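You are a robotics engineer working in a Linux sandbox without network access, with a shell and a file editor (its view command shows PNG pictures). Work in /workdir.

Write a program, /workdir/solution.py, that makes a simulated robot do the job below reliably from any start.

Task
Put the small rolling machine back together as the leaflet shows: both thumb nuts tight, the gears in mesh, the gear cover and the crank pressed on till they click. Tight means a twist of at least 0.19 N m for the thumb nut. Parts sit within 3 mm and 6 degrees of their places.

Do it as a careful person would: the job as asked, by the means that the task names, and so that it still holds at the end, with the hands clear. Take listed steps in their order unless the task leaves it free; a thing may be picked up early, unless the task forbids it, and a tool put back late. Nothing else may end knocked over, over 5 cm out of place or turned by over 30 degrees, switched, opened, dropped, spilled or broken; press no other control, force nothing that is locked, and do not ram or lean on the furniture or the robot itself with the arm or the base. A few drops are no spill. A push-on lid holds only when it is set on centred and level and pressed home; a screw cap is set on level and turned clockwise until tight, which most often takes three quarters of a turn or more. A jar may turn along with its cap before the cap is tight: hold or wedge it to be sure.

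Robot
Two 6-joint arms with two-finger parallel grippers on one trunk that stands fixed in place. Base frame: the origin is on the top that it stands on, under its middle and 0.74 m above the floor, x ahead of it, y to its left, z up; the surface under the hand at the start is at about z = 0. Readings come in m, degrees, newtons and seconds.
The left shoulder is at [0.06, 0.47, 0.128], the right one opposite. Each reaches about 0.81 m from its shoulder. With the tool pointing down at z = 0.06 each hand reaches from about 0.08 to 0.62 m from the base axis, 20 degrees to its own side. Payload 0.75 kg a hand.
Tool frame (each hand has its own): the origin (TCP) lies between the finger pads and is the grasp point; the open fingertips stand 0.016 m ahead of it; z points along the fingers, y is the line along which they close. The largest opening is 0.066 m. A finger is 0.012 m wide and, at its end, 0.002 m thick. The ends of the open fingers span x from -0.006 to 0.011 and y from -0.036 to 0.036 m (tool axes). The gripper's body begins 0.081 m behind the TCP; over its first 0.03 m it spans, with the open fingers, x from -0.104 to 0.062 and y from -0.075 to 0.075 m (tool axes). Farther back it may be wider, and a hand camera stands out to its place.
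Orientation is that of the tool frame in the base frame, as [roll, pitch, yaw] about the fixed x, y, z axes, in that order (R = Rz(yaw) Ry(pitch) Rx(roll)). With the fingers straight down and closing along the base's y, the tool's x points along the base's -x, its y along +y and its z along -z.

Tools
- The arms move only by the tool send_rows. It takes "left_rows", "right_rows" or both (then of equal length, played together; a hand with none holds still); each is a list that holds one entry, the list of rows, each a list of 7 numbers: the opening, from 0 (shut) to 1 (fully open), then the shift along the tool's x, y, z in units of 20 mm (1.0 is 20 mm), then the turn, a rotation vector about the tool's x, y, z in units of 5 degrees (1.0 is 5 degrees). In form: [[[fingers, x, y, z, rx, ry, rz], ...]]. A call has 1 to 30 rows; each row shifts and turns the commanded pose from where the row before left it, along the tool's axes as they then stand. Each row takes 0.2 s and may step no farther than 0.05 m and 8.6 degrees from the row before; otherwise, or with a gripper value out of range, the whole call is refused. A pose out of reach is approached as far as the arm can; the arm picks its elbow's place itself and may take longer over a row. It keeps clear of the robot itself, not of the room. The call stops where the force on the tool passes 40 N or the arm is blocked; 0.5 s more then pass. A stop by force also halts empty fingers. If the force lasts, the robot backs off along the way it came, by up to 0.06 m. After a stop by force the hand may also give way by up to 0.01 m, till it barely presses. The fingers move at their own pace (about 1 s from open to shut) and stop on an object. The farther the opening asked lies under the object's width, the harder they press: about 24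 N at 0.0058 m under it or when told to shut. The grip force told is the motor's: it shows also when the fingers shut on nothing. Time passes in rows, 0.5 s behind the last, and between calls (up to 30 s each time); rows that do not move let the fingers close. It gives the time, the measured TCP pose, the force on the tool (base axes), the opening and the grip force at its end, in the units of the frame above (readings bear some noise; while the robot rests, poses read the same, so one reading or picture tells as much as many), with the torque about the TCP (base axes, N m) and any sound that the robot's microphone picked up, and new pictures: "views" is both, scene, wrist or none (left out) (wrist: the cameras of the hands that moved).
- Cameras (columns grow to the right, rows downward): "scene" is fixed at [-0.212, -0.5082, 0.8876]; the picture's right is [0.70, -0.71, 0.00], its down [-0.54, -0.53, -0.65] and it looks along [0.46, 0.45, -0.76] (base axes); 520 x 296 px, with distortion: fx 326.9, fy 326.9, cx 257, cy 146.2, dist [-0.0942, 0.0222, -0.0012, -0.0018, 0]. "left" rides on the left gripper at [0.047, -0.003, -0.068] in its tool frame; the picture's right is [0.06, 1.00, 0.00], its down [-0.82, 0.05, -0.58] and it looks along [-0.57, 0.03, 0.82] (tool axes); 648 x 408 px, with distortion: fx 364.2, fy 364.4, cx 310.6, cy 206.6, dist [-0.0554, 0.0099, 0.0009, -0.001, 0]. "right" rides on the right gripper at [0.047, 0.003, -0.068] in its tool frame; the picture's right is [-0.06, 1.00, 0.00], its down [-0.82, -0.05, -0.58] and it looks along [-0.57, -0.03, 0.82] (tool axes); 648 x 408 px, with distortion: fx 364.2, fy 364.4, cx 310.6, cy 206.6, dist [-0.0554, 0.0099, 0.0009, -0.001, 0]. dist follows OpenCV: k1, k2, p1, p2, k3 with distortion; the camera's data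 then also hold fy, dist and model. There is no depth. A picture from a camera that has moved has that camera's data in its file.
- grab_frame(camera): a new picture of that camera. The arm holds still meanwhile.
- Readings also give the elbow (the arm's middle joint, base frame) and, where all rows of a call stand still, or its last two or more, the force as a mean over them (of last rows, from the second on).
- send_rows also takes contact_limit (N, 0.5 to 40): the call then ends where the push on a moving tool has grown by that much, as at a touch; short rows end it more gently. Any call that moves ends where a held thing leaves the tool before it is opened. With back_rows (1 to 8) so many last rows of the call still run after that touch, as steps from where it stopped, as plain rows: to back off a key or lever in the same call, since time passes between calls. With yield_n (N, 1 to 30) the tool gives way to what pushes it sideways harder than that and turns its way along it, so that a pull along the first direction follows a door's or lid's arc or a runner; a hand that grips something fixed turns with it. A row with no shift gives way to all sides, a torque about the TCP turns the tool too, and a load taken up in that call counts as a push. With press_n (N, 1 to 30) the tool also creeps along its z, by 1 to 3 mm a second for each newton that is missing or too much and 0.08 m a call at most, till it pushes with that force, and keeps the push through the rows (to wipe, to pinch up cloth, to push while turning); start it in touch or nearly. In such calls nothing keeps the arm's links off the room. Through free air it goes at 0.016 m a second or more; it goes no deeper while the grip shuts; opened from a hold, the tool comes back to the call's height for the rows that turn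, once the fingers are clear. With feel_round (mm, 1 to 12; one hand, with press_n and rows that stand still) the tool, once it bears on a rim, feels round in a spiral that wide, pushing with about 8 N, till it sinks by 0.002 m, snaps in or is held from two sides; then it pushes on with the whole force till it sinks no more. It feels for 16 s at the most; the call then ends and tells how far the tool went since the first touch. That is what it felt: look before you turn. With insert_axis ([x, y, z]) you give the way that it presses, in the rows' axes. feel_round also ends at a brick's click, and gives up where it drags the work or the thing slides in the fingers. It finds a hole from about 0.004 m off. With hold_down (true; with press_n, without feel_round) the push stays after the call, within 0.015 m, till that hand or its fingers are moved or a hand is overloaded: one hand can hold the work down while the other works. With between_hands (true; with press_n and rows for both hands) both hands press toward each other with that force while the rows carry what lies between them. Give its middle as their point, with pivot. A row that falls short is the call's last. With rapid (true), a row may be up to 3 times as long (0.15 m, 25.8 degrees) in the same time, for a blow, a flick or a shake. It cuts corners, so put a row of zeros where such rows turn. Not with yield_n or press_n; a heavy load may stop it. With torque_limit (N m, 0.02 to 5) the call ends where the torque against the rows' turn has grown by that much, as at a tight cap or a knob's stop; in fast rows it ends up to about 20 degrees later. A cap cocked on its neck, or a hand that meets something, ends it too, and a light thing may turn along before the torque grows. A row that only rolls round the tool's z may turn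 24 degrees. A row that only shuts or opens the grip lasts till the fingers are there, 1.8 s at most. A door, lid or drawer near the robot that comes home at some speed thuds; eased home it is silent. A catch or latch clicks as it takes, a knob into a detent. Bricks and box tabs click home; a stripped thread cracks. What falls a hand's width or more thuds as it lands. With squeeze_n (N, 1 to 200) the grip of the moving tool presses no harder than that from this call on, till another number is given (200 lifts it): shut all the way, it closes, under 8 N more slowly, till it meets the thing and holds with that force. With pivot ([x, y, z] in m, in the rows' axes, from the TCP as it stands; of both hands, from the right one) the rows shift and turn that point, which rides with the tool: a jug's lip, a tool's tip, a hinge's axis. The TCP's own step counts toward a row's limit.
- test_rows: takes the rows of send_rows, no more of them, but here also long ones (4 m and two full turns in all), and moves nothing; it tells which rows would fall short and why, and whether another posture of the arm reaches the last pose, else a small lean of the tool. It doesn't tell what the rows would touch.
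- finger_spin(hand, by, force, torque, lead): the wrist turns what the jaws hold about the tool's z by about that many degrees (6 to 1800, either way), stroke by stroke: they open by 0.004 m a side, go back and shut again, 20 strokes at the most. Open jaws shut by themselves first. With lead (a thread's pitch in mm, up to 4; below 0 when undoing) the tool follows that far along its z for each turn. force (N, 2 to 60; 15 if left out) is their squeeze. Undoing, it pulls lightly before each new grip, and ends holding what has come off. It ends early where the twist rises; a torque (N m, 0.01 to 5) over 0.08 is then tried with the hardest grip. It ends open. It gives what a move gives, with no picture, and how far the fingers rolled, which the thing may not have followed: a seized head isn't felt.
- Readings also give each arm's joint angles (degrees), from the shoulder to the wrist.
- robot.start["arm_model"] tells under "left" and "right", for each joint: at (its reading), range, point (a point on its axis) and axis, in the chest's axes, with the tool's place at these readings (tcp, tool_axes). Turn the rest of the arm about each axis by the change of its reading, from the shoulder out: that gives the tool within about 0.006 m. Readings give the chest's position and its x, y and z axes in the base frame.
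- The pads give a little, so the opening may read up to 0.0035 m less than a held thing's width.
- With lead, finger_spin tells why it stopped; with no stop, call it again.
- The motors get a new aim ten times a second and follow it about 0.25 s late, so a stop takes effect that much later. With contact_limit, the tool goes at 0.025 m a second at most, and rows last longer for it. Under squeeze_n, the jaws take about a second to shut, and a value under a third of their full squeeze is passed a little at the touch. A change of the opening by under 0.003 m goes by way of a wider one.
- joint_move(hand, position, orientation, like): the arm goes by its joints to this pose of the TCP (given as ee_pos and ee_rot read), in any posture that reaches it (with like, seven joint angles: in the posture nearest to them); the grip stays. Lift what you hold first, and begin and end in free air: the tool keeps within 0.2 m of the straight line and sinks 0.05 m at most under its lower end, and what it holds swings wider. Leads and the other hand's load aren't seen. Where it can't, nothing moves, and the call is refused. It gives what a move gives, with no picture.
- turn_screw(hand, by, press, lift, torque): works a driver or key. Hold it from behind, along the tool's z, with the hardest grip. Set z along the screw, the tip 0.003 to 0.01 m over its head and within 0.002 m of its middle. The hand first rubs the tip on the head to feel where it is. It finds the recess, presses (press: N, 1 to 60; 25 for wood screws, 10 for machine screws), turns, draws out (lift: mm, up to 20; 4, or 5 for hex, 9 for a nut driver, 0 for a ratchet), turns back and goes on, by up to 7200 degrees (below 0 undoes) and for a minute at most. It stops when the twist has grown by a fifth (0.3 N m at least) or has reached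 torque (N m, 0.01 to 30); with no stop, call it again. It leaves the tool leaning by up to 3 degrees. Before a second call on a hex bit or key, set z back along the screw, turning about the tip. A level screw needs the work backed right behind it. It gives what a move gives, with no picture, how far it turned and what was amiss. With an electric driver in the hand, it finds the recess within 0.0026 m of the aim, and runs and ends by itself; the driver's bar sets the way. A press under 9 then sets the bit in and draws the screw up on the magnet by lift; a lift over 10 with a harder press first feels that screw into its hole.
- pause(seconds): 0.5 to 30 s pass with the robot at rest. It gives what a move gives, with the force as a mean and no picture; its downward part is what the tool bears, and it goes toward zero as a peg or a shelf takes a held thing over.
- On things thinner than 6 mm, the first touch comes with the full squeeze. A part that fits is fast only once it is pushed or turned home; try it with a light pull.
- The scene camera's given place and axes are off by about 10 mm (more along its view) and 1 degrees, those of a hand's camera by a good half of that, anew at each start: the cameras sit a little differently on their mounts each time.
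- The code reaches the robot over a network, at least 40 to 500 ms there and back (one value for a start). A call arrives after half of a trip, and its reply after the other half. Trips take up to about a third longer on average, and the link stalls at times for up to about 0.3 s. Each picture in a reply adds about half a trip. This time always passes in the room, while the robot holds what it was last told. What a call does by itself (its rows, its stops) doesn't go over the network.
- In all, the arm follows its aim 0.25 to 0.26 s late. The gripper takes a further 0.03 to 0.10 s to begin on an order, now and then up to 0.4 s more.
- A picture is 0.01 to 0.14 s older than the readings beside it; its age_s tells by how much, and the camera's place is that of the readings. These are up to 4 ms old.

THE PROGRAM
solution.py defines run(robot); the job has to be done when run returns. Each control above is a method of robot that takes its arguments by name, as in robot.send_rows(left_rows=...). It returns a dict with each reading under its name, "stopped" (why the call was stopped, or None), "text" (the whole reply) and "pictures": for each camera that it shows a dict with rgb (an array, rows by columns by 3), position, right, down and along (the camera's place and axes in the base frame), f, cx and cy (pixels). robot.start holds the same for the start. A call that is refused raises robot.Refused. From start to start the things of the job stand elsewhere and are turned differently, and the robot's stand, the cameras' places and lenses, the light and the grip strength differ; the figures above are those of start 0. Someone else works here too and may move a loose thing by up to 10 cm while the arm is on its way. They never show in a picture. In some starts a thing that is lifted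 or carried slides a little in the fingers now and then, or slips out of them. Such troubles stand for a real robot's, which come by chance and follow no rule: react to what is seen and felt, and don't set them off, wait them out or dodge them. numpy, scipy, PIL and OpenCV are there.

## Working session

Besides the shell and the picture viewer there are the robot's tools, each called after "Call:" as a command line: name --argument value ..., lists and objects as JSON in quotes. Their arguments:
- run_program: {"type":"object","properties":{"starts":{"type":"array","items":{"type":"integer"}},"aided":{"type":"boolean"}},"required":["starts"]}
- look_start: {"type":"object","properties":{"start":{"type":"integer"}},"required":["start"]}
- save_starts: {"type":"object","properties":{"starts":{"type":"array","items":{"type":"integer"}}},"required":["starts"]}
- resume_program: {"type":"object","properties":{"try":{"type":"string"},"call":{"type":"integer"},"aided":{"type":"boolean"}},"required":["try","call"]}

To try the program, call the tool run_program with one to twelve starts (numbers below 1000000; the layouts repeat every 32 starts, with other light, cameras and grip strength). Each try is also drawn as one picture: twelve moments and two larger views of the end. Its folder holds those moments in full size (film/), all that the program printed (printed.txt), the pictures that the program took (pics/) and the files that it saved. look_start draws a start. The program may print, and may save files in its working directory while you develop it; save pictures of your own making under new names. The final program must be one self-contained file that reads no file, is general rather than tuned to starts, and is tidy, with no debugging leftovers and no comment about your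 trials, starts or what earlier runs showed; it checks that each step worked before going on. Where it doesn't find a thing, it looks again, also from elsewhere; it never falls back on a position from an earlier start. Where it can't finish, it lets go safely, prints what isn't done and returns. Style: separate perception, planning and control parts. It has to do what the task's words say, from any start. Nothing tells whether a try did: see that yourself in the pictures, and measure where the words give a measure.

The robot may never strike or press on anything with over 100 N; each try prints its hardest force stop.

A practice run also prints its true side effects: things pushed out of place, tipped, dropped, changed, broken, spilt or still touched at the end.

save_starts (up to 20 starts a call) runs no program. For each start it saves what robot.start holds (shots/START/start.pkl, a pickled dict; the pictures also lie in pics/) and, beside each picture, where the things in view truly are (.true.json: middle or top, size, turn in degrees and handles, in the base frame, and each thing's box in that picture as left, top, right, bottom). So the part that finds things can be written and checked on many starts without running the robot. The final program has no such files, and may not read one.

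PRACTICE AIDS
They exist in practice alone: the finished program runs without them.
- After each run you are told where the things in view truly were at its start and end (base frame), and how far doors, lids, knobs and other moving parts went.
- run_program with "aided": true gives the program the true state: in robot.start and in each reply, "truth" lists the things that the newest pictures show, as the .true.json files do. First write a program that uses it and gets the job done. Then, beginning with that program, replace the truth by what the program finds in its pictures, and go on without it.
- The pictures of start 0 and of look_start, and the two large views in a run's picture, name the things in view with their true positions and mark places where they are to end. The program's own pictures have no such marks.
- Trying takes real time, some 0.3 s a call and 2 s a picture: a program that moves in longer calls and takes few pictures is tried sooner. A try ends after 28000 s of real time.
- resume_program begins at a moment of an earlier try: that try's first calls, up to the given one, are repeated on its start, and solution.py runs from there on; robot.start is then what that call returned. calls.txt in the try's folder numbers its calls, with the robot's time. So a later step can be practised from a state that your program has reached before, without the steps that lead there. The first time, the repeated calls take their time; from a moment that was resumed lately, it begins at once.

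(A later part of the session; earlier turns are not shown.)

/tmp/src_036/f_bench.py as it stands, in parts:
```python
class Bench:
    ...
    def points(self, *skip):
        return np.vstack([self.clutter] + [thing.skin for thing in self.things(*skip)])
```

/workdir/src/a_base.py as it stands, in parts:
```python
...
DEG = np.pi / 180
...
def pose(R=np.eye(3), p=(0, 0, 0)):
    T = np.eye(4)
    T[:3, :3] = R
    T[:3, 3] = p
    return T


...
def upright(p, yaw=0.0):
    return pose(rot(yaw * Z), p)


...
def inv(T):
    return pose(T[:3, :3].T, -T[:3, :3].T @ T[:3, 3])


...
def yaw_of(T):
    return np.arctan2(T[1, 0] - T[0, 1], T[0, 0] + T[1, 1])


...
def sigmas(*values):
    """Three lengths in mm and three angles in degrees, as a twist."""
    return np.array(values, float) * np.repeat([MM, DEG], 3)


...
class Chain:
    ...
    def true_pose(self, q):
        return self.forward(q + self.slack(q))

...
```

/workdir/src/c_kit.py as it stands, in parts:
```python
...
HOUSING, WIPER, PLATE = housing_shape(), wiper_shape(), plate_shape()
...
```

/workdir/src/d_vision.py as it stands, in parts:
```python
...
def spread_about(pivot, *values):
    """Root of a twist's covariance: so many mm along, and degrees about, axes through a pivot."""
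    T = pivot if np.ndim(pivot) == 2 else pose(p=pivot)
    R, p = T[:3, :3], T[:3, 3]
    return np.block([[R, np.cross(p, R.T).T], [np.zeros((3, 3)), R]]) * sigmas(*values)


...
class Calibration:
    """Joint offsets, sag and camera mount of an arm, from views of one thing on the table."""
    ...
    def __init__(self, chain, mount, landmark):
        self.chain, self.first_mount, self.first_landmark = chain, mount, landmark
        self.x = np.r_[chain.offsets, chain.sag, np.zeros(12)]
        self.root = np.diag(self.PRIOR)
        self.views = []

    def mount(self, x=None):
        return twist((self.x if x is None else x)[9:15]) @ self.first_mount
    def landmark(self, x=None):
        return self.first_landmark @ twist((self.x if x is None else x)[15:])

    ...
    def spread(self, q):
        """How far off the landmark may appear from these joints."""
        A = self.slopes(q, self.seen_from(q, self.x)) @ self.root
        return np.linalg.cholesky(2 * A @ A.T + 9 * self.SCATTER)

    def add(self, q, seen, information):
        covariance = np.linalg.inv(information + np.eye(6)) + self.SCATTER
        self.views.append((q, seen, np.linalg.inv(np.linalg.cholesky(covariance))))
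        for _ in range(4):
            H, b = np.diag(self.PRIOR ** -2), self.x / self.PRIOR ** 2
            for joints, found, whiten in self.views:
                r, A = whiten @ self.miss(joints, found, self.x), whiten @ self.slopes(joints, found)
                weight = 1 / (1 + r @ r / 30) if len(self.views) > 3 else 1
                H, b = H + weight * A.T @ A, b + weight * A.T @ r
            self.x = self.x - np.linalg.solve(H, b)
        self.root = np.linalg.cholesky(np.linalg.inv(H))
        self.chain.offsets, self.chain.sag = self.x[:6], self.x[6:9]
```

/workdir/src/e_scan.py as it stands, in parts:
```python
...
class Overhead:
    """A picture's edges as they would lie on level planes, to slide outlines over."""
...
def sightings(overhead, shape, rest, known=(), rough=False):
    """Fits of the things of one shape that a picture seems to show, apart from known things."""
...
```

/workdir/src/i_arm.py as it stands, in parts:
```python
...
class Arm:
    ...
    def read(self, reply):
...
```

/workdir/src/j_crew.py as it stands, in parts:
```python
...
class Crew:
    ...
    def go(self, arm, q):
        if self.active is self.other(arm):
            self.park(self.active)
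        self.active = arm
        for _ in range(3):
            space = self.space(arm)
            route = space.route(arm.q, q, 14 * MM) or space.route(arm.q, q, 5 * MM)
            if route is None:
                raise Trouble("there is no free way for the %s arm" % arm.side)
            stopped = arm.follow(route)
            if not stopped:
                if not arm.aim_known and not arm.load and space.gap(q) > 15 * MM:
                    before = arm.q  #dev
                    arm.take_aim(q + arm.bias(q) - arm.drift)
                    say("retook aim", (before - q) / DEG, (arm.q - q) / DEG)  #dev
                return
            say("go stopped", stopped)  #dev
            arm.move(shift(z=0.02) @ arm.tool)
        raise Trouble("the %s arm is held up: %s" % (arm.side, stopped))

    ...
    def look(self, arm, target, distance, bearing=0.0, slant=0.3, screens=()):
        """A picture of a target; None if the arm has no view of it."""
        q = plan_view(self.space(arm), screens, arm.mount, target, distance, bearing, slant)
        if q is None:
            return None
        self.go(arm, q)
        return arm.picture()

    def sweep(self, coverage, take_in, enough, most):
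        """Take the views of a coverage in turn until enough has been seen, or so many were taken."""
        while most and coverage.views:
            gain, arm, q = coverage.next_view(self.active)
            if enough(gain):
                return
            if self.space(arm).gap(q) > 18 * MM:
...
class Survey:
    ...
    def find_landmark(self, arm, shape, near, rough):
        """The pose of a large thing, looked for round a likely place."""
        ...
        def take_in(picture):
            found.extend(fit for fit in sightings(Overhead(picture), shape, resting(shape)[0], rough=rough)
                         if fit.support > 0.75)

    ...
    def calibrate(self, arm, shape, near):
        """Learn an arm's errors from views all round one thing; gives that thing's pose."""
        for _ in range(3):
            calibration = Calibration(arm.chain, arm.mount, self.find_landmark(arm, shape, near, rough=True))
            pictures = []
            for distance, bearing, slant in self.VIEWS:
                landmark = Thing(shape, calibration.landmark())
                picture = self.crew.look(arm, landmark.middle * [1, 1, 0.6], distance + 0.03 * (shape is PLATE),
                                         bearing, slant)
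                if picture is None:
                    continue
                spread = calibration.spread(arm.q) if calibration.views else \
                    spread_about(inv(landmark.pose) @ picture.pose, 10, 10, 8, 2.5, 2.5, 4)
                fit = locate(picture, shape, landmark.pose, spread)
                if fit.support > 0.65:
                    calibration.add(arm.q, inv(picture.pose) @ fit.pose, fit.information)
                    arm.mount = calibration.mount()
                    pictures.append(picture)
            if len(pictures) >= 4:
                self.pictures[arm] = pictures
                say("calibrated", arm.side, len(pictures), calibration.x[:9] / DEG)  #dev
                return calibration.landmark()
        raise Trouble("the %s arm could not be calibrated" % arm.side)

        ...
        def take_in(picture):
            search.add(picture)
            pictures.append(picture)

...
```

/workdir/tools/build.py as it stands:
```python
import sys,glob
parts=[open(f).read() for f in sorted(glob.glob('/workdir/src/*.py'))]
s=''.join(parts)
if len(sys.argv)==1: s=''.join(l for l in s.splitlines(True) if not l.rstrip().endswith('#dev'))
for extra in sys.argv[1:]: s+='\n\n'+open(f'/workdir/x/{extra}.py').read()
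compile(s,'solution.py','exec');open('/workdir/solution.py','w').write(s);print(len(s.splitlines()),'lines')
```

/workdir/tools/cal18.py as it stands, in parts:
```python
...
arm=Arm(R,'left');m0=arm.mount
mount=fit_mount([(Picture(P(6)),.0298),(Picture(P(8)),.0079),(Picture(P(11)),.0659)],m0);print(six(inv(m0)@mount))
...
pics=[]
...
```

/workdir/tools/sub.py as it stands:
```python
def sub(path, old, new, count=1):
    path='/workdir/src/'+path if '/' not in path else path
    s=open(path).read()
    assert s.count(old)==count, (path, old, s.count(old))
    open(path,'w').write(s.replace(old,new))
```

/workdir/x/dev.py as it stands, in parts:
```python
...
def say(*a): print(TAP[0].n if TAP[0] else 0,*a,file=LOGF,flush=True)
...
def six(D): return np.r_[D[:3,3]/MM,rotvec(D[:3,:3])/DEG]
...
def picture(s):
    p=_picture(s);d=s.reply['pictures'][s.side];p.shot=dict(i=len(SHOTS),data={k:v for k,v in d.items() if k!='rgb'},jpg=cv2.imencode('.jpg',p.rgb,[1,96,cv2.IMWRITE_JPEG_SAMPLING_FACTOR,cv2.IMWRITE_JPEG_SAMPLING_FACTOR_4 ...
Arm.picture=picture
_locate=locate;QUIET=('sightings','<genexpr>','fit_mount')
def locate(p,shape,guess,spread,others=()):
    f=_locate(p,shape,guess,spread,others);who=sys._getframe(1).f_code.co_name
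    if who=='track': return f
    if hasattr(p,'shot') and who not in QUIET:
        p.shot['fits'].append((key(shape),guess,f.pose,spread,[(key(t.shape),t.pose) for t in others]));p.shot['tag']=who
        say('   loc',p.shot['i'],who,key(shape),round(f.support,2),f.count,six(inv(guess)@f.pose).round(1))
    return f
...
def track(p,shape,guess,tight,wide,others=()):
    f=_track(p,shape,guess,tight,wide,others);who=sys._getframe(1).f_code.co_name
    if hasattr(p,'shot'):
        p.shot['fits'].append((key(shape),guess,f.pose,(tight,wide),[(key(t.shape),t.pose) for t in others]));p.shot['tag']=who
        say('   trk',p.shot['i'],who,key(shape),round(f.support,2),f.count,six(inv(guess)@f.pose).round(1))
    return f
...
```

View /workdir/v/a.png

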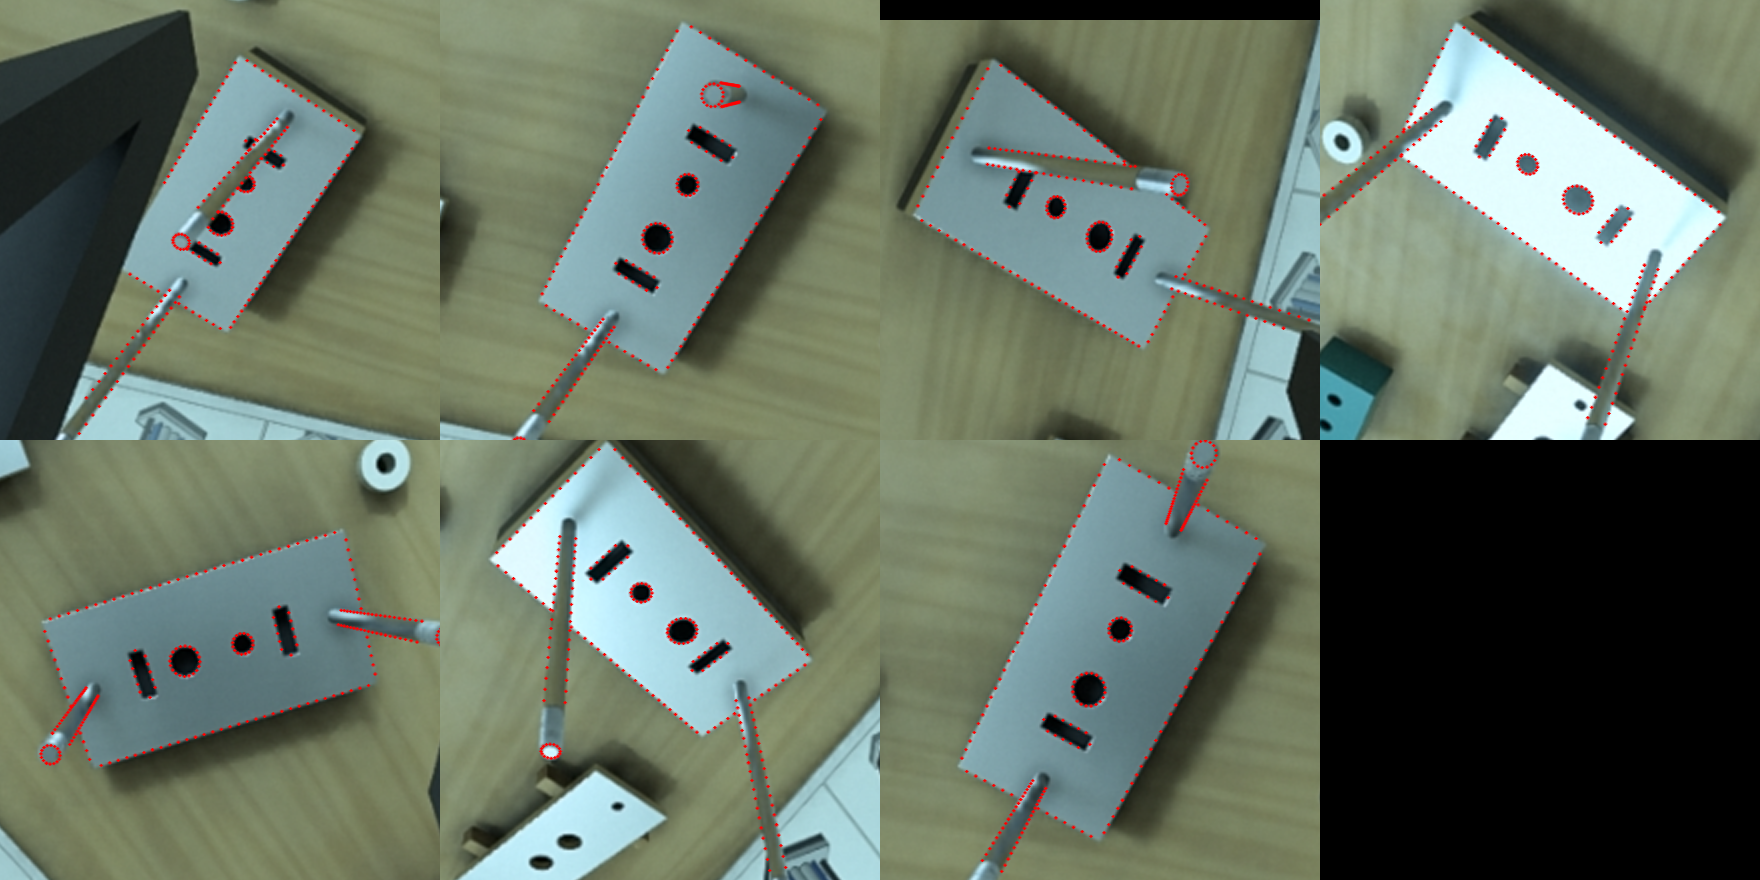

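```bash
cd /workdir; cat > tools/cal18b.py <<'E'
__name__='x'
exec(open('/workdir/tools/cal18.py').read())
fs=[f for f in sightings(Overhead(pics[0]),HOUSING,np.eye(4),rough=True)]
for f in fs: print('sight',f.support,six(inv(H)@f.pose))
L=upright(fs[0].pose[:3,3]*[1,1,0],yaw_of(fs[0].pose))
for mode in (0,1):
  arm.chain.offsets=np.zeros(6);arm.chain.sag=np.zeros(3)
  cal=Calibration(arm.chain,mount,L)
  for p in pics[1:]:
    p.pose=arm.chain.true_pose(p.joints)@cal.mount();g=cal.landmark()
    sp=cal.spread(p.joints) if cal.views else spread_about(inv(g)@p.pose,10,10,8,2.5,2.5,4)
    f=locate(p,HOUSING,g,sp)
    if mode: f=track(p,HOUSING,f.pose,spread_about([0,0,.026],1.5,1.5,4,3,3,1),spread_about([0,0,.026],1.5,1.5,4,3,3,1))
    print(round(f.support,2),six(inv(g)@f.pose),'sd',np.sqrt(np.diag(sp@sp.T))/sigmas(*[1]*6),'post',np.sqrt(np.diag(np.linalg.inv(f.information+np.eye(6))))/sigmas(*[1]*6))
    if f.support>.65: cal.add(p.joints,inv(p.pose)@f.pose,f.information);print('    ',cal.x[:9]/DEG,cal.x[9:15]/sigmas(*[1]*6))
E
python tools/cal18b.py; grep -h calibrated runs/04*/log.txt | tail -30
```

```text
[ 0.18  0.02 -9.84  0.55  0.23 -0.01]
[332.  62.   0.   0.   0. -19.]
sight 0.968895752050172 [-15.81 -21.02   3.25  -4.02   2.62  -1.1 ]
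0.67 [ 5.4   4.94  8.36 -2.4  -1.23 -0.17] sd [18.13 18.69  8.74  2.74  2.5   3.84] post [0.08 0.07 0.31 0.08 0.07 0.09]
     [ 0.31  0.35  0.23 -1.49  1.26  0.92  0.13 -0.    0.  ] [-0.02  0.    0.05 -0.    0.02 -0.  ]
0.61 [-5.93 14.89 -6.9   3.62  5.53  2.45] sd [4.5  6.28 2.19 2.4  2.71 1.54] post [0.51 0.16 0.71 0.16 0.27 0.11]
0.96 [ 1.83 -0.78  5.21 -2.03  2.36 -0.01] sd [8.33 2.91 2.65 0.93 0.47 0.26] post [0.06 0.12 0.18 0.08 0.05 0.09]
     [ 0.44  0.03  0.59 -2.98  0.41 -2.28  0.06 -0.    0.55] [-4.14 -0.03  0.18 -0.64  1.45 -0.03]
0.66 [ 1.83 -0.91  0.15 -0.21  0.18 -0.28] sd [1.05 0.97 0.97 0.24 0.22 0.21] post [0.08 0.07 0.32 0.08 0.11 0.07]
     [ 0.48  0.29  0.01 -3.02  0.47 -1.5   0.12 -0.05  0.44] [-4.52 -0.02  0.23 -0.58  1.35 -0.02]
0.92 [-0.91  3.41 -6.46  0.74  1.02  0.91] sd [1.17 1.03 1.29 0.3  0.24 0.22] post [0.12 0.1  0.22 0.06 0.05 0.06]
     [ 0.56  0.17 -0.45 -3.21  0.13 -0.23  0.49 -0.04 -0.17] [-2.51 -0.01 -0.21 -0.26  0.76 -0.01]
0.9 [-0.75  0.34 -0.34 -1.57  0.11 -0.29] sd [0.9  0.88 1.   0.24 0.25 0.23] post [0.07 0.05 0.26 0.04 0.08 0.04]
     [ 0.69  0.1  -0.5  -3.97  0.31  0.43  0.5  -0.01  0.3 ] [-1.47 -0.03 -0.39 -0.15  0.4  -0.01]
0.94 [ 4.15  4.18  8.58 -4.36  1.74 -0.61] sd [18.13 18.69  8.74  2.74  2.5   3.84] post [0.07 0.06 0.23 0.05 0.05 0.06]
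     [ 0.73  0.16  0.1  -4.69  0.25 -0.14  0.06 -0.    0.  ] [-0.    0.    0.03 -0.   -0.04  0.  ]
0.97 [0.24 3.1  1.5  1.23 0.74 0.93] sd [5.16 6.87 2.51 2.4  2.79 1.55] post [0.16 0.07 0.27 0.04 0.04 0.05]
     [ 0.76  0.21  0.16 -4.3  -0.23  1.68  0.1   0.   -0.23] [ 0.16 -0.09 -0.26 -0.   -0.47 -0.  ]
0.96 [ 0.46 -0.4   0.41 -0.33  0.04  0.1 ] sd [1.12 1.3  0.98 0.25 0.27 0.21] post [0.06 0.12 0.18 0.08 0.05 0.09]
     [ 0.78  0.17  0.13 -4.42 -0.28  1.72  0.12  0.01 -0.25] [-0.2  -0.13 -0.11  0.04 -0.34 -0.01]
0.95 [-0.38 -0.   -0.72 -0.19  0.21 -0.19] sd [0.9  0.92 0.85 0.22 0.21 0.2 ] post [0.07 0.06 0.23 0.04 0.05 0.05]
     [ 0.78  0.25  0.21 -4.48 -0.29  1.68  0.01  0.05 -0.2 ] [ 0.06 -0.1  -0.21  0.1  -0.38 -0.01]
0.93 [ 0.55 -0.3  -0.92 -0.04 -0.09  0.09] sd [1.07 0.98 1.2  0.22 0.23 0.19] post [0.1  0.08 0.18 0.05 0.05 0.05]
     [ 0.78  0.11  0.16 -4.5  -0.24  1.67  0.16  0.06  0.01] [ 0.04 -0.1  -0.26  0.13 -0.35 -0.01]
0.92 [-0.31  0.15 -0.48 -0.04  0.34 -0.08] sd [0.79 0.79 0.82 0.19 0.19 0.19] post [0.06 0.05 0.19 0.03 0.05 0.04]
     [ 0.78  0.18  0.13 -4.52 -0.23  1.63  0.09  0.06  0.04] [ 0.2  -0.08 -0.2   0.14 -0.39 -0.01]
29 calibrated left 6 [ 0.01  0.06 -0.5   0.24 -0.35  2.02  0.06  0.01 -0.35]
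46 calibrated right 6 [ 0.79  0.56 -0.17 -4.9  -2.2   4.75  0.11  0.01 -0.18]
29 calibrated left 6 [ 0.29  0.04  0.07 -2.18 -2.12 -0.84  0.1   0.01 -0.13]
46 calibrated right 6 [ 0.35  0.04 -0.27 -2.43 -1.04 -0.5   0.05 -0.    0.01]
29 calibrated left 6 [ 0.03  0.03  0.21 -0.52 -1.13 -2.15  0.03  0.01  0.05]
46 calibrated right 6 [ 0.81  0.16  0.23 -5.35  1.02 -1.02  0.01 -0.04  0.06]
29 calibrated left 6 [-0.01 -0.11  0.18 -0.83  1.55 -0.83  0.03 -0.02 -0.19]
46 calibrated right 6 [ 0.42  0.33 -0.13 -2.91  0.54 -0.22  0.04 -0.04  0.04]
31 calibrated left 6 [ 0.09  0.21 -0.32 -1.89 -0.66 -2.38  0.12  0.01  0.03]
48 calibrated right 6 [-0.11  0.19  0.21 -0.07  1.2  -2.06 -0.   -0.01 -0.25]
31 calibrated left 6 [ 0.2   0.04 -0.18 -3.43 -1.09  0.44 -0.03  0.03 -0.04]
48 calibrated right 6 [-0.4  -0.19 -0.11  2.57 -0.19  0.22  0.03 -0.01  0.03]
29 calibrated left 6 [ 0.42  0.41 -0.34 -2.08  2.7   2.69  0.03  0.04  0.03]
46 calibrated right 6 [ 0.07 -0.02  0.09 -1.52  1.55 -2.12  0.03  0.01  0.15]
29 calibrated left 6 [-0.58 -0.14  0.37  4.26  0.14 -0.42  0.01  0.03 -0.07]
46 calibrated right 6 [-0.05  0.14 -0.14 -1.08  0.14 -3.24  0.03  0.02  0.03]
29 calibrated left 6 [ 0.17  0.04  0.24 -2.28  0.72 -2.56 -0.1   0.01 -0.02]
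46 calibrated right 6 [-0.33 -0.1  -0.14  2.89  0.16  1.34  0.01 -0.01  0.09]
29 calibrated left 6 [ 0.48  0.17 -0.2  -3.15  1.17  1.68 -0.01  0.01 -0.06]
46 calibrated right 6 [ 0.12  0.13 -0.37 -0.45 -0.12  1.34  0.14  0.02  0.06]
29 calibrated left 6 [-0.27 -0.02 -0.21  2.48 -1.54  0.71  0.   -0.01 -0.04]
46 calibrated right 6 [ 0.08  0.04  0.06 -1.01  1.53 -0.69  0.1   0.    0.04]
29 calibrated left 6 [ 0.13 -0.08  0.29 -0.81  0.41  0.24  0.13 -0.06 -0.13]
46 calibrated right 6 [-0.12  0.29 -0.55  0.47 -2.59 -1.6   0.2  -0.01  0.14]
29 calibrated left 4 [-0.6  -0.05 -1.07  2.81 -0.24 -1.71  0.52 -0.01  0.1 ]
46 calibrated right 6 [ 0.62  0.23 -0.16 -4.13  0.46 -0.19  0.09  0.01  0.07]
```

```bash
cd /workdir; grep -h "loc .* calibrate" runs/04*/log.txt runs/03*/log.txt | awk '{k=$5; s=$7; b=int(s*20)/20; c[k" "b]++} END{for(k in c) print k, c[k]}' | sort; cat tools/sub.py
```

```text
end 0.05 1
end 0.1 2
end 0.15 1
end 0.2 2
end 0.25 1
end 0.3 2
end 0.4 2
end 0.55 5
end 0.6 2
end 0.65 1
end 0.7 2
end 0.75 4
end 0.8 9
end 0.85 32
end 0.9 133
end 0.95 17
side 0.85 2
side 0.9 3
side 0.95 59
side 1 128
def sub(path, old, new, count=1):
    path='/workdir/src/'+path if '/' not in path else path
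    s=open(path).read()
    assert s.count(old)==count, (path, old, s.count(old))
    open(path,'w').write(s.replace(old,new))
```

```bash
cd /workdir; cat > /tmp/p.py <<'E'
exec(open('/workdir/tools/sub.py').read())
sub('j_crew.py','''        for _ in range(3):
            calibration = Calibration(arm.chain, arm.mount, self.find_landmark(arm, shape, near, rough=True))
            pictures = []
''','''        mount = arm.mount
        for attempt in range(3):
            arm.mount, arm.chain.offsets, arm.chain.sag = mount, np.zeros(6), np.zeros(3)
            calibration = Calibration(arm.chain, mount, self.find_landmark(arm, shape, near, rough=True))
            pictures = []
''')
sub('j_crew.py','''                                         bearing, slant)
                if picture is None:
                    continue
                spread = calibration.spread(arm.q) if calibration.views else \\
                    spread_about(inv(landmark.pose) @ picture.pose, 10, 10, 8, 2.5, 2.5, 4)
                fit = locate(picture, shape, landmark.pose, spread)
                if fit.support > 0.65:
                    calibration.add(arm.q, inv(picture.pose) @ fit.pose, fit.information)
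                    arm.mount = calibration.mount()
                    pictures.append(picture)
            if len(pictures) >= 4:
''','''                                         bearing + 0.6 * attempt, slant)
                if picture and calibration.take_in(picture, shape):
                    arm.mount = calibration.mount()
                    pictures.append(picture)
            if calibration.agreeing >= 5 - (attempt > 0):
''')
sub('j_crew.py','''say("calibrated", arm.side, len(pictures), calibration.x[:9] / DEG)''','''say("calibrated", arm.side, len(pictures), calibration.x[:9] / DEG, np.round(calibration.misses, 0))''')
sub('d_vision.py','''        self.views = []

    def mount''','''        self.views, self.misses = [], []

    @property
    def agreeing(self):
        """How many views the calibration explains."""
        return np.sum(np.less(self.misses, 30))

    def mount''')
sub('d_vision.py','''    def add(self, q, seen, information):
''','''    def take_in(self, picture, shape):
        """Learn from a picture of the landmark; tells whether it shows the landmark well."""
        guess, q = self.landmark(), picture.joints
        spreads = [spread_about(inv(guess) @ picture.pose, 10, 10, 8, 2.5, 2.5, 4)] + [self.spread(q)] * bool(self.views)
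        # A wide search can settle on the outline with the lean still wrong, so a second one turns about the top face.
        leaning = spread_about(shape.points[0] * Z, 1.5, 1.5, 4, 3, 3, 1)
        fit = max((track(picture, shape, locate(picture, shape, guess, spread).pose, leaning, leaning)
                   for spread in spreads), key=lambda fit: fit.evidence)
        if fit.support > 0.75:
            self.add(q, inv(picture.pose) @ fit.pose, fit.information)
        return fit.support > 0.75

    def add(self, q, seen, information):
''')
sub('d_vision.py','''            H, b = np.diag(self.PRIOR ** -2), self.x / self.PRIOR ** 2
''','''            H, b, self.misses = np.diag(self.PRIOR ** -2), self.x / self.PRIOR ** 2, []
''')
sub('d_vision.py','''                weight = 1 / (1 + r @ r / 30) if''','''                self.misses.append(r @ r)
                weight = 1 / (1 + r @ r / 30) if''')
E
python /tmp/p.py; sed -i "s/QUIET=('sightings','<genexpr>','fit_mount')/QUIET=('sightings','<genexpr>','fit_mount')/" x/dev.py; python tools/build.py pk dev e9
```

```text
2537 lines
```

Call:
run_program --starts '[18,19,22,25,27,28,29,30]' --aided true

```text
start 18: the program ran to its end; ended at 125 s after 63 calls; force stops 0; side effects: none; picture: runs/045_start18/film.png
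truly, at the start (base frame, m): end housing middle [0.332, 0.062, 0.078], turned -19.0 degrees; long roller middle [0.307, 0.381, 0.093], turned -90.0 degrees; short roller middle [0.307, 0.321, 0.085], turned -90.0 degrees; side plate middle [0.356, -0.113, 0.015], turned -107.0 degrees; blue wiper middle [0.237, 0.381, 0.066], turned -90.0 degrees; spacer tube middle [0.308, 0.261, 0.075], turned -90.0 degrees; nylon bush middle [0.184, 0.107, 0.007], turned -97.0 degrees; brass gear middle [0.221, 0.175, 0.005], turned -69.0 degrees; blue wiper middle [0.237, 0.321, 0.066], turned -90.0 degrees; spacer tube middle [0.238, 0.261, 0.075], turned -90.0 degrees; nylon bush middle [0.227, 0.042, 0.007], turned 68.0 degrees; brass gear middle [0.155, -0.105, 0.005], turned 163.0 degrees; thumb nut middle [0.214, -0.221, 0.009], turned -175.0 degrees; thumb nut middle [0.052, -0.116, 0.009], turned 35.0 degrees; gear cover middle [0.229, -0.13, 0.013], turned 76.0 degrees; crank middle [0.413, 0.25, 0.018], turned 90.0 degrees
truly, at the end (base frame, m): end housing middle [0.332, 0.062, 0.078], turned -19.0 degrees; long roller middle [0.307, 0.381, 0.093], turned -90.0 degrees; short roller middle [0.307, 0.321, 0.085], turned -90.0 degrees; side plate middle [0.356, -0.113, 0.015], turned -107.0 degrees; blue wiper middle [0.237, 0.381, 0.066], turned -90.0 degrees; spacer tube middle [0.308, 0.261, 0.075], turned -90.0 degrees; nylon bush middle [0.184, 0.107, 0.007], turned -97.0 degrees; brass gear middle [0.221, 0.175, 0.005], turned -69.0 degrees; blue wiper middle [0.237, 0.321, 0.066], turned -90.0 degrees; spacer tube middle [0.238, 0.261, 0.075], turned -90.0 degrees; nylon bush middle [0.227, 0.042, 0.007], turned 68.0 degrees; brass gear middle [0.155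, -0.105, 0.005], turned 163.0 degrees; thumb nut middle [0.214, -0.221, 0.009], turned -175.0 degrees; thumb nut middle [0.052, -0.116, 0.009], turned 35.0 degrees; gear cover middle [0.229, -0.13, 0.013], turned 76.0 degrees; crank middle [0.413, 0.25, 0.018], turned 90.0 degrees

start 19: the program ran to its end; ended at 134 s after 73 calls; force stops 0; side effects: none; picture: runs/045_start19/film.png
truly, at the start (base frame, m): end housing middle [0.399, 0.272, 0.078], turned 95.0 degrees; long roller middle [0.276, 0.414, 0.093], turned -109.0 degrees; short roller middle [0.256, 0.357, 0.085], turned -109.0 degrees; side plate middle [0.398, 0.005, 0.015], turned -84.0 degrees; blue wiper middle [0.209, 0.433, 0.066], turned -109.0 degrees; spacer tube middle [0.236, 0.3, 0.075], turned -109.0 degrees; nylon bush middle [0.367, 0.137, 0.007], turned 28.0 degrees; brass gear middle [0.234, -0.191, 0.005], turned -86.0 degrees; blue wiper middle [0.19, 0.38, 0.066], turned -109.0 degrees; spacer tube middle [0.17, 0.323, 0.075], turned -109.0 degrees; nylon bush middle [0.186, 0.109, 0.007], turned -76.0 degrees; brass gear middle [0.14, 0.089, 0.005], turned -113.0 degrees; thumb nut middle [0.117, -0.123, 0.009], turned -152.0 degrees; thumb nut middle [0.182, 0.215, 0.009], turned 96.0 degrees; gear cover middle [0.253, -0.003, 0.013], turned 52.0 degrees; crank middle [0.278, 0.15, 0.018], turned -105.0 degrees
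truly, at the end (base frame, m): end housing middle [0.399, 0.272, 0.078], turned 95.0 degrees; long roller middle [0.276, 0.414, 0.093], turned -109.0 degrees; short roller middle [0.256, 0.357, 0.085], turned -109.0 degrees; side plate middle [0.398, 0.005, 0.015], turned -84.0 degrees; blue wiper middle [0.209, 0.433, 0.066], turned -109.0 degrees; spacer tube middle [0.236, 0.3, 0.075], turned -109.0 degrees; nylon bush middle [0.367, 0.137, 0.007], turned 28.0 degrees; brass gear middle [0.234, -0.191, 0.005], turned -86.0 degrees; blue wiper middle [0.19, 0.38, 0.066], turned -109.0 degrees; spacer tube middle [0.17, 0.323, 0.075], turned -109.0 degrees; nylon bush middle [0.186, 0.109, 0.007], turned -76.0 degrees; brass gear middle [0.14, 0.089, 0.005], turned -113.0 degrees; thumb nut middle [0.117, -0.123, 0.009], turned -152.0 degrees; thumb nut middle [0.182, 0.215, 0.009], turned 96.0 degrees; gear cover middle [0.253, -0.003, 0.013], turned 52.0 degrees; crank middle [0.278, 0.15, 0.018], turned -105.0 degrees

start 22: the program ran to its end; ended at 116 s after 65 calls; force stops 0; side effects: none; picture: runs/045_start22/film.png
truly, at the start (base frame, m): end housing middle [0.318, 0.026, 0.078], turned 80.0 degrees; long roller middle [0.233, 0.398, 0.093], turned -84.0 degrees; short roller middle [0.24, 0.339, 0.085], turned -84.0 degrees; side plate middle [0.427, -0.067, 0.015], turned -93.0 degrees; blue wiper middle [0.164, 0.391, 0.066], turned -84.0 degrees; spacer tube middle [0.247, 0.279, 0.075], turned -84.0 degrees; nylon bush middle [0.159, 0.066, 0.007], turned 99.0 degrees; brass gear middle [0.292, -0.149, 0.005], turned -22.0 degrees; blue wiper middle [0.17, 0.331, 0.066], turned -84.0 degrees; spacer tube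 middle [0.177, 0.271, 0.075], turned -84.0 degrees; nylon bush middle [0.201, 0.056, 0.007], turned 108.0 degrees; brass gear middle [0.405, 0.097, 0.005], turned 2.0 degrees; thumb nut middle [0.4, -0.205, 0.009], turned 151.0 degrees; thumb nut middle [0.132, -0.299, 0.009], turned -149.0 degrees; gear cover middle [0.262, -0.25, 0.013], turned -161.0 degrees; crank middle [0.395, 0.203, 0.018], turned -103.0 degrees
truly, at the end (base frame, m): end housing middle [0.318, 0.026, 0.078], turned 80.0 degrees; long roller middle [0.233, 0.398, 0.093], turned -84.0 degrees; short roller middle [0.24, 0.339, 0.085], turned -84.0 degrees; side plate middle [0.427, -0.067, 0.015], turned -93.0 degrees; blue wiper middle [0.164, 0.391, 0.066], turned -84.0 degrees; spacer tube middle [0.247, 0.279, 0.075], turned -84.0 degrees; nylon bush middle [0.159, 0.066, 0.007], turned 99.0 degrees; brass gear middle [0.292, -0.149, 0.005], turned -22.0 degrees; blue wiper middle [0.17, 0.331, 0.066], turned -84.0 degrees; spacer tube middle [0.177, 0.271, 0.075], turned -84.0 degrees; nylon bush middle [0.201, 0.056, 0.007], turned 108.0 degrees; brass gear middle [0.405, 0.097, 0.005], turned 2.0 degrees; thumb nut middle [0.4, -0.205, 0.009], turned 151.0 degrees; thumb nut middle [0.132, -0.299, 0.009], turned -149.0 degrees; gear cover middle [0.262, -0.25, 0.013], turned -161.0 degrees; crank middle [0.395, 0.203, 0.018], turned -103.0 degrees

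start 25: the program ran to its end; ended at 142 s after 67 calls; force stops 0; side effects: none; picture: runs/045_start25/film.png
truly, at the start (base frame, m): end housing middle [0.3, 0.112, 0.078], turned -76.0 degrees; long roller middle [0.326, 0.371, 0.093], turned -85.0 degrees; short roller middle [0.331, 0.311, 0.085], turned -85.0 degrees; side plate middle [0.357, -0.122, 0.015], turned -79.0 degrees; blue wiper middle [0.256, 0.365, 0.066], turned -85.0 degrees; spacer tube middle [0.336, 0.251, 0.075], turned -85.0 degrees; nylon bush middle [0.177, -0.206, 0.007], turned -14.0 degrees; brass gear middle [0.184, 0.086, 0.005], turned -113.0 degrees; blue wiper middle [0.261, 0.305, 0.066], turned -85.0 degrees; spacer tube middle [0.267, 0.245, 0.075], turned -85.0 degrees; nylon bush middle [0.39, 0.153, 0.007], turned -51.0 degrees; brass gear middle [0.258, 0.004, 0.005], turned 151.0 degrees; thumb nut middle [0.16, 0.158, 0.009], turned -44.0 degrees; thumb nut middle [0.207, 0.001, 0.009], turned -73.0 degrees; gear cover middle [0.206, -0.114, 0.013], turned 144.0 degrees; crank middle [0.233, 0.455, 0.018], turned 133.0 degrees
truly, at the end (base frame, m): end housing middle [0.3, 0.112, 0.078], turned -76.0 degrees; long roller middle [0.326, 0.371, 0.093], turned -85.0 degrees; short roller middle [0.331, 0.311, 0.085], turned -85.0 degrees; side plate middle [0.357, -0.122, 0.015], turned -79.0 degrees; blue wiper middle [0.256, 0.365, 0.066], turned -85.0 degrees; spacer tube middle [0.336, 0.251, 0.075], turned -85.0 degrees; nylon bush middle [0.177, -0.206, 0.007], turned -14.0 degrees; brass gear middle [0.184, 0.086, 0.005], turned -113.0 degrees; blue wiper middle [0.261, 0.305, 0.066], turned -85.0 degrees; spacer tube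 middle [0.267, 0.245, 0.075], turned -85.0 degrees; nylon bush middle [0.39, 0.153, 0.007], turned -51.0 degrees; brass gear middle [0.258, 0.004, 0.005], turned 151.0 degrees; thumb nut middle [0.16, 0.158, 0.009], turned -44.0 degrees; thumb nut middle [0.207, 0.001, 0.009], turned -73.0 degrees; gear cover middle [0.206, -0.114, 0.013], turned 144.0 degrees; crank middle [0.233, 0.455, 0.018], turned 133.0 degrees

start 27: the program ran to its end; ended at 109 s after 63 calls; force stops 0; side effects: none; picture: runs/045_start27/film.png
truly, at the start (base frame, m): end housing middle [0.121, 0.18, 0.078], turned 166.0 degrees; long roller middle [0.352, 0.344, 0.093], turned -61.0 degrees; short roller middle [0.381, 0.291, 0.085], turned -61.0 degrees; side plate middle [0.435, -0.019, 0.015], turned -83.0 degrees; blue wiper middle [0.291, 0.31, 0.066], turned -61.0 degrees; spacer tube middle [0.41, 0.238, 0.075], turned -61.0 degrees; nylon bush middle [0.382, 0.114, 0.007], turned 69.0 degrees; brass gear middle [0.332, -0.048, 0.005], turned -28.0 degrees; blue wiper middle [0.319, 0.258, 0.066], turned -61.0 degrees; spacer tube middle [0.348, 0.205, 0.075], turned -61.0 degrees; nylon bush middle [0.361, -0.111, 0.007], turned -145.0 degrees; brass gear middle [0.076, -0.182, 0.005], turned 46.0 degrees; thumb nut middle [0.454, -0.151, 0.009], turned 147.0 degrees; thumb nut middle [0.272, 0.017, 0.009], turned -67.0 degrees; gear cover middle [0.341, -0.218, 0.013], turned -48.0 degrees; crank middle [0.456, 0.096, 0.018], turned -161.0 degrees
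truly, at the end (base frame, m): end housing middle [0.121, 0.18, 0.078], turned 166.0 degrees; long roller middle [0.352, 0.344, 0.093], turned -61.0 degrees; short roller middle [0.381, 0.291, 0.085], turned -61.0 degrees; side plate middle [0.435, -0.019, 0.015], turned -83.0 degrees; blue wiper middle [0.291, 0.31, 0.066], turned -61.0 degrees; spacer tube middle [0.41, 0.238, 0.075], turned -61.0 degrees; nylon bush middle [0.382, 0.114, 0.007], turned 69.0 degrees; blue wiper middle [0.319, 0.258, 0.066], turned -61.0 degrees; spacer tube middle [0.348, 0.205, 0.075], turned -61.0 degrees; nylon bush middle [0.361, -0.111, 0.007], turned -145.0 degrees; brass gear middle [0.076, -0.182, 0.005], turned 46.0 degrees; thumb nut middle [0.454, -0.151, 0.009], turned 147.0 degrees; thumb nut middle [0.272, 0.017, 0.009], turned -67.0 degrees; gear cover middle [0.341, -0.218, 0.013], turned -48.0 degrees; crank middle [0.456, 0.096, 0.018], turned -161.0 degrees; clear barrel middle [0.34, -0.46, 0.056], turned -90.0 degrees

start 28: the program ran to its end; ended at 129 s after 67 calls; force stops 0; side effects: none; picture: runs/045_start28/film.png
truly, at the start (base frame, m): end housing middle [0.248, 0.122, 0.078], turned -97.0 degrees; short roller middle [0.39, 0.331, 0.085], turned -89.0 degrees; side plate middle [0.347, -0.035, 0.015], turned -125.0 degrees; blue wiper middle [0.319, 0.391, 0.066], turned -89.0 degrees; spacer tube middle [0.391, 0.271, 0.075], turned -89.0 degrees; nylon bush middle [0.162, 0.193, 0.007], turned 125.0 degrees; brass gear middle [0.212, -0.161, 0.005], turned 119.0 degrees; blue wiper middle [0.32, 0.331, 0.066], turned -89.0 degrees; spacer tube middle [0.321, 0.271, 0.075], turned -89.0 degrees; nylon bush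 middle [0.242, 0.222, 0.007], turned 58.0 degrees; brass gear middle [0.155, 0.074, 0.005], turned -53.0 degrees; thumb nut middle [0.379, -0.207, 0.009], turned -79.0 degrees; thumb nut middle [0.164, -0.006, 0.009], turned -173.0 degrees; gear cover middle [0.184, -0.284, 0.013], turned 129.0 degrees; crank middle [0.379, 0.063, 0.018], turned 2.0 degrees; pine rest middle [0.347, -0.035, 0.006], turned -125.0 degrees
truly, at the end (base frame, m): end housing middle [0.248, 0.122, 0.078], turned -97.0 degrees; long roller middle [0.389, 0.391, 0.093], turned -89.0 degrees; short roller middle [0.39, 0.331, 0.085], turned -89.0 degrees; side plate middle [0.347, -0.035, 0.015], turned -125.0 degrees; blue wiper middle [0.319, 0.391, 0.066], turned -89.0 degrees; spacer tube middle [0.391, 0.271, 0.075], turned -89.0 degrees; nylon bush middle [0.162, 0.193, 0.007], turned 125.0 degrees; brass gear middle [0.212, -0.161, 0.005], turned 119.0 degrees; blue wiper middle [0.32, 0.331, 0.066], turned -89.0 degrees; spacer tube middle [0.321, 0.271, 0.075], turned -89.0 degrees; nylon bush middle [0.242, 0.222, 0.007], turned 58.0 degrees; brass gear middle [0.155, 0.074, 0.005], turned -53.0 degrees; thumb nut middle [0.379, -0.207, 0.009], turned -79.0 degrees; thumb nut middle [0.164, -0.006, 0.009], turned -173.0 degrees; gear cover middle [0.184, -0.284, 0.013], turned 129.0 degrees; crank middle [0.379, 0.063, 0.018], turned 2.0 degrees

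start 29: the program ran to its end; ended at 137 s after 67 calls; force stops 0; side effects: none; picture: runs/045_start29/film.png
truly, at the start (base frame, m): end housing middle [0.32, 0.119, 0.078], turned 65.0 degrees; long roller middle [0.295, 0.391, 0.093], turned -89.0 degrees; short roller middle [0.296, 0.331, 0.085], turned -89.0 degrees; side plate middle [0.397, -0.112, 0.015], turned -60.0 degrees; blue wiper middle [0.225, 0.39, 0.066], turned -89.0 degrees; spacer tube middle [0.297, 0.271, 0.075], turned -89.0 degrees; nylon bush middle [0.44, 0.203, 0.007], turned -72.0 degrees; brass gear middle [0.215, -0.106, 0.005], turned -56.0 degrees; blue wiper middle [0.226, 0.33, 0.066], turned -89.0 degrees; spacer tube middle [0.227, 0.27, 0.075], turned -89.0 degrees; nylon bush middle [0.172, -0.159, 0.007], turned -36.0 degrees; brass gear middle [0.256, -0.038, 0.005], turned -97.0 degrees; thumb nut middle [0.22, 0.167, 0.009], turned -99.0 degrees; thumb nut middle [0.201, -0.046, 0.009], turned -158.0 degrees; gear cover middle [0.4, -0.274, 0.013], turned 96.0 degrees; crank middle [0.146, 0.127, 0.018], turned 170.0 degrees
truly, at the end (base frame, m): end housing middle [0.32, 0.119, 0.078], turned 65.0 degrees; long roller middle [0.295, 0.391, 0.093], turned -89.0 degrees; short roller middle [0.296, 0.331, 0.085], turned -89.0 degrees; side plate middle [0.397, -0.112, 0.015], turned -60.0 degrees; blue wiper middle [0.225, 0.39, 0.066], turned -89.0 degrees; spacer tube middle [0.297, 0.271, 0.075], turned -89.0 degrees; brass gear middle [0.215, -0.106, 0.005], turned -56.0 degrees; blue wiper middle [0.226, 0.33, 0.066], turned -89.0 degrees; spacer tube middle [0.227, 0.27, 0.075], turned -89.0 degrees; nylon bush middle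 [0.172, -0.159, 0.007], turned -36.0 degrees; brass gear middle [0.256, -0.038, 0.005], turned -97.0 degrees; thumb nut middle [0.22, 0.167, 0.009], turned -99.0 degrees; thumb nut middle [0.201, -0.046, 0.009], turned -158.0 degrees; gear cover middle [0.4, -0.274, 0.013], turned 96.0 degrees; crank middle [0.146, 0.127, 0.018], turned 170.0 degrees; clear barrel middle [0.29, -0.51, 0.056], turned -90.0 degrees

start 30: the program ran to its end; ended at 140 s after 65 calls; force stops 0; side effects: none; picture: runs/045_start30/film.png
truly, at the start (base frame, m): end housing middle [0.122, 0.146, 0.078], turned 6.0 degrees; long roller middle [0.251, 0.412, 0.093], turned -97.0 degrees; short roller middle [0.244, 0.352, 0.085], turned -97.0 degrees; side plate middle [0.313, -0.024, 0.015], turned -77.0 degrees; blue wiper middle [0.182, 0.42, 0.066], turned -97.0 degrees; spacer tube middle [0.237, 0.293, 0.075], turned -97.0 degrees; brass gear middle [0.31, 0.143, 0.005], turned 10.0 degrees; blue wiper middle [0.175, 0.36, 0.066], turned -97.0 degrees; spacer tube middle [0.168, 0.301, 0.075], turned -97.0 degrees; nylon bush middle [0.143, -0.079, 0.007], turned -110.0 degrees; brass gear middle [0.071, -0.196, 0.005], turned -179.0 degrees; thumb nut middle [0.183, -0.228, 0.009], turned 27.0 degrees; thumb nut middle [0.094, -0.009, 0.009], turned 68.0 degrees; gear cover middle [0.187, 0.019, 0.013], turned -111.0 degrees; crank middle [0.25, 0.516, 0.018], turned -89.0 degrees; extruder leaflet middle [0.514, -0.6, 0.133], turned -90.0 degrees
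truly, at the end (base frame, m): end housing middle [0.122, 0.146, 0.078], turned 6.0 degrees; long roller middle [0.251, 0.412, 0.093], turned -97.0 degrees; short roller middle [0.244, 0.352, 0.085], turned -97.0 degrees; side plate middle [0.313, -0.024, 0.015], turned -77.0 degrees; blue wiper middle [0.182, 0.42, 0.066], turned -97.0 degrees; spacer tube middle [0.237, 0.293, 0.075], turned -97.0 degrees; nylon bush middle [0.259, 0.196, 0.007], turned 111.0 degrees; brass gear middle [0.31, 0.143, 0.005], turned 10.0 degrees; blue wiper middle [0.175, 0.36, 0.066], turned -97.0 degrees; spacer tube middle [0.168, 0.301, 0.075], turned -97.0 degrees; nylon bush middle [0.143, -0.079, 0.007], turned -110.0 degrees; brass gear middle [0.071, -0.196, 0.005], turned -179.0 degrees; thumb nut middle [0.183, -0.228, 0.009], turned 27.0 degrees; thumb nut middle [0.094, -0.009, 0.009], turned 68.0 degrees; gear cover middle [0.187, 0.019, 0.013], turned -111.0 degrees; crank middle [0.25, 0.516, 0.018], turned -89.0 degrees
```

```bash
cd /workdir; grep -E "calibrated|RESULT|align" runs/045*/log.txt | cut -c10-
```

```text
start18/log.txt:29 calibrated left 6 [ 0.77 -0.06  0.22 -4.53 -0.32  1.69  0.19 -0.01  0.1 ] [19.  5.  8. 12.  2.  9.]
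start18/log.txt:46 calibrated right 6 [-0.3  -0.23  0.28  2.26 -0.43  0.47  0.01  0.04 -0.1 ] [4. 8. 4. 5. 2. 2.]
start18/log.txt:46 align [-0.86  0.01] yaw left -1.1066533830775238
start18/log.txt:63 RESULT 16 worst crank 5 median 3 wall 0.584 shots 28
start19/log.txt:31 calibrated left 6 [-0.17  0.09 -0.06  2.2   1.64 -0.14 -0.11  0.   -0.02] [ 3.  4.  6.  6.  4. 13.]
start19/log.txt:48 calibrated right 6 [ 0.61  0.32  0.24 -3.62 -0.84  0.6   0.06  0.02  0.03] [2. 2. 7. 1. 1. 2.]
start19/log.txt:48 align [0.82 0.76] yaw left -0.8415988054570964
start19/log.txt:73 RESULT 16 worst blue wiper 10 median 5 wall 0.628 shots 33
start22/log.txt:29 calibrated left 6 [ 0.52  0.39 -0.39 -3.73  0.25 -1.22  0.04  0.01 -0.03] [2. 8. 4. 5. 3. 6.]
start22/log.txt:46 calibrated right 6 [-0.8  -0.19  0.09  2.68 -0.69 -5.58 -0.03  0.   -0.1 ] [5. 4. 0. 3. 2. 1.]
start22/log.txt:46 align [-0.64  0.06] yaw left -0.4231759520115496
start22/log.txt:65 RESULT 16 worst end housing 4 median 3 wall 0.580 shots 29
start25/log.txt:29 calibrated left 6 [-0.28 -0.22  0.48  2.54 -0.28  0.56  0.01  0.02  0.04] [18.  7. 14.  5.  5. 10.]
start25/log.txt:46 calibrated right 6 [ 0.01  0.25 -0.42 -0.26 -1.55  0.02  0.03 -0.04  0.09] [ 3.  2. 14.  3.  2.  2.]
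start25/log.txt:46 align [1.27 0.41] yaw left -0.20295151235012351
start25/log.txt:67 RESULT 16 worst gear cover 5 median 3 wall 0.584 shots 30
start27/log.txt:29 calibrated left 6 [ 0.1   0.32 -0.16 -0.16 -2.62 -1.51  0.06  0.    0.05] [34.  3.  9.  3.  5.  4.]
start27/log.txt:46 calibrated right 6 [-0.15  0.05 -0.02  0.6  -0.23 -0.73  0.02  0.01 -0.  ] [2. 3. 2. 2. 1. 1.]
start27/log.txt:46 align [-0.5  -0.41] yaw left 0.34175088543132565
start27/log.txt:63 RESULT 16 worst long roller 9 median 7 wall 0.628 shots 28
start28/log.txt:29 calibrated left 6 [-0.3   0.    0.02  2.21  0.29 -1.18  0.01 -0.06 -0.3 ] [31. 10. 16.  5.  4. 12.]
start28/log.txt:46 calibrated right 6 [-0.95 -0.28  0.34  4.85 -0.04 -3.92  0.09  0.01  0.02] [3. 3. 3. 1. 3. 1.]
start28/log.txt:46 align [ 0.87 -1.28] yaw left 0.7353168386248757
start28/log.txt:67 RESULT 16 worst long roller 9 median 3 wall 0.580 shots 30
start29/log.txt:29 calibrated left 6 [-0.16  0.05  0.15  0.61  0.33 -1.18  0.02  0.04 -0.03] [ 6.  4.  8.  7.  2. 15.]
start29/log.txt:48 calibrated right 6 [ 0.26  0.04  0.01 -1.14  1.58  1.69  0.17  0.    0.07] [ 7.  1.  3.  7.  4. 11.]
start29/log.txt:48 align [-0.33 -0.1 ] yaw left -1.2052235655801313
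start29/log.txt:67 RESULT 16 worst nylon bush 9 median 5 wall 0.580 shots 30
start30/log.txt:29 calibrated left 6 [ 0.18  0.35  0.13 -1.51  0.21  0.91 -0.01  0.01  0.09] [12.  6.  6. 19.  6. 20.]
start30/log.txt:46 calibrated right 6 [-0.12 -0.08 -0.38  1.16  0.36  0.41 -0.26  0.03  0.4 ] [15. 13. 77. 21.  8. 12.]
start30/log.txt:46 align [-0.12 -0.21] yaw left -0.38086637353655883
start30/log.txt:65 RESULT 16 worst short roller 5 median 3 wall 0.632 shots 29
```

```bash
cd /workdir; sed -i 's/np.less(self.misses, 30)/np.less(self.misses, 60)/' src/d_vision.py; python tools/build.py pk dev e10; cat tools/sm.py
```

```text
2542 lines
# compact summary of runs: sm.py 034
import re,sys,glob
for d in sorted(glob.glob('/workdir/runs/%s*'%sys.argv[1])):
    out=[];pe={};st=0
    for l in open(d+'/log.txt'):
        w=l.split()
        if len(w)<2: continue
        def flush():
            global st
            if pe: out.append('p'+','.join('%s:%d'%kv for kv in pe.items() if kv[1]>1)) if max(pe.values())>1 else None;pe.clear()
            if st: out.append('s%d'%st);st=0
        if w[1]=='STATE' and w[2]=='step': flush();out.append('|'+w[3])
        elif w[1]=='PECK': pe[w[2]]=pe.get(w[2],0)+1
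        elif w[1]=='stroke' and w[2]!='plans': st+=1
        elif w[1]=='pick': flush();out.append(w[2][0].upper()+('' if w[w.index('tilt')+1] in('0','-0') else w[w.index('tilt')+1]))
        elif w[1] in('MISSING','DROPPED','FOUND','CLEAR','NOTE'): flush();out.append(w[1]+'@'+w[0] if w[1]!='NOTE' else '<'+' '.join(w[2:])+'@'+w[0]+'>')
        elif w[1]=='CHECK':
            n=[float(x) for x in re.findall(r'-?\d+\.\d*',l)]
            if n[0]<.6 or abs(n[3])>1.5: flush();out.append('chk(%.2f,%.1f)'%(n[0],n[3]))
        elif w[1]=='#' and ('stopped' in l or 'leant' in l or 'thud' in l or 'reach' in l) and 'torque grew' not in l: flush();out.append('#'+('thud' if 'thud' in l else 'leant' if 'leant' in l else 'reach' if 'reach' in l else 'stop')+'@'+w[0])
        elif w[1]=='RESULT': flush();out.append('=> '+' '.join(w[2:])[:200])
        elif w[1]=='END': out.append(' '.join([w[0]]+w[2:]))
    print(d.split('/')[-1],' '.join(out))
```

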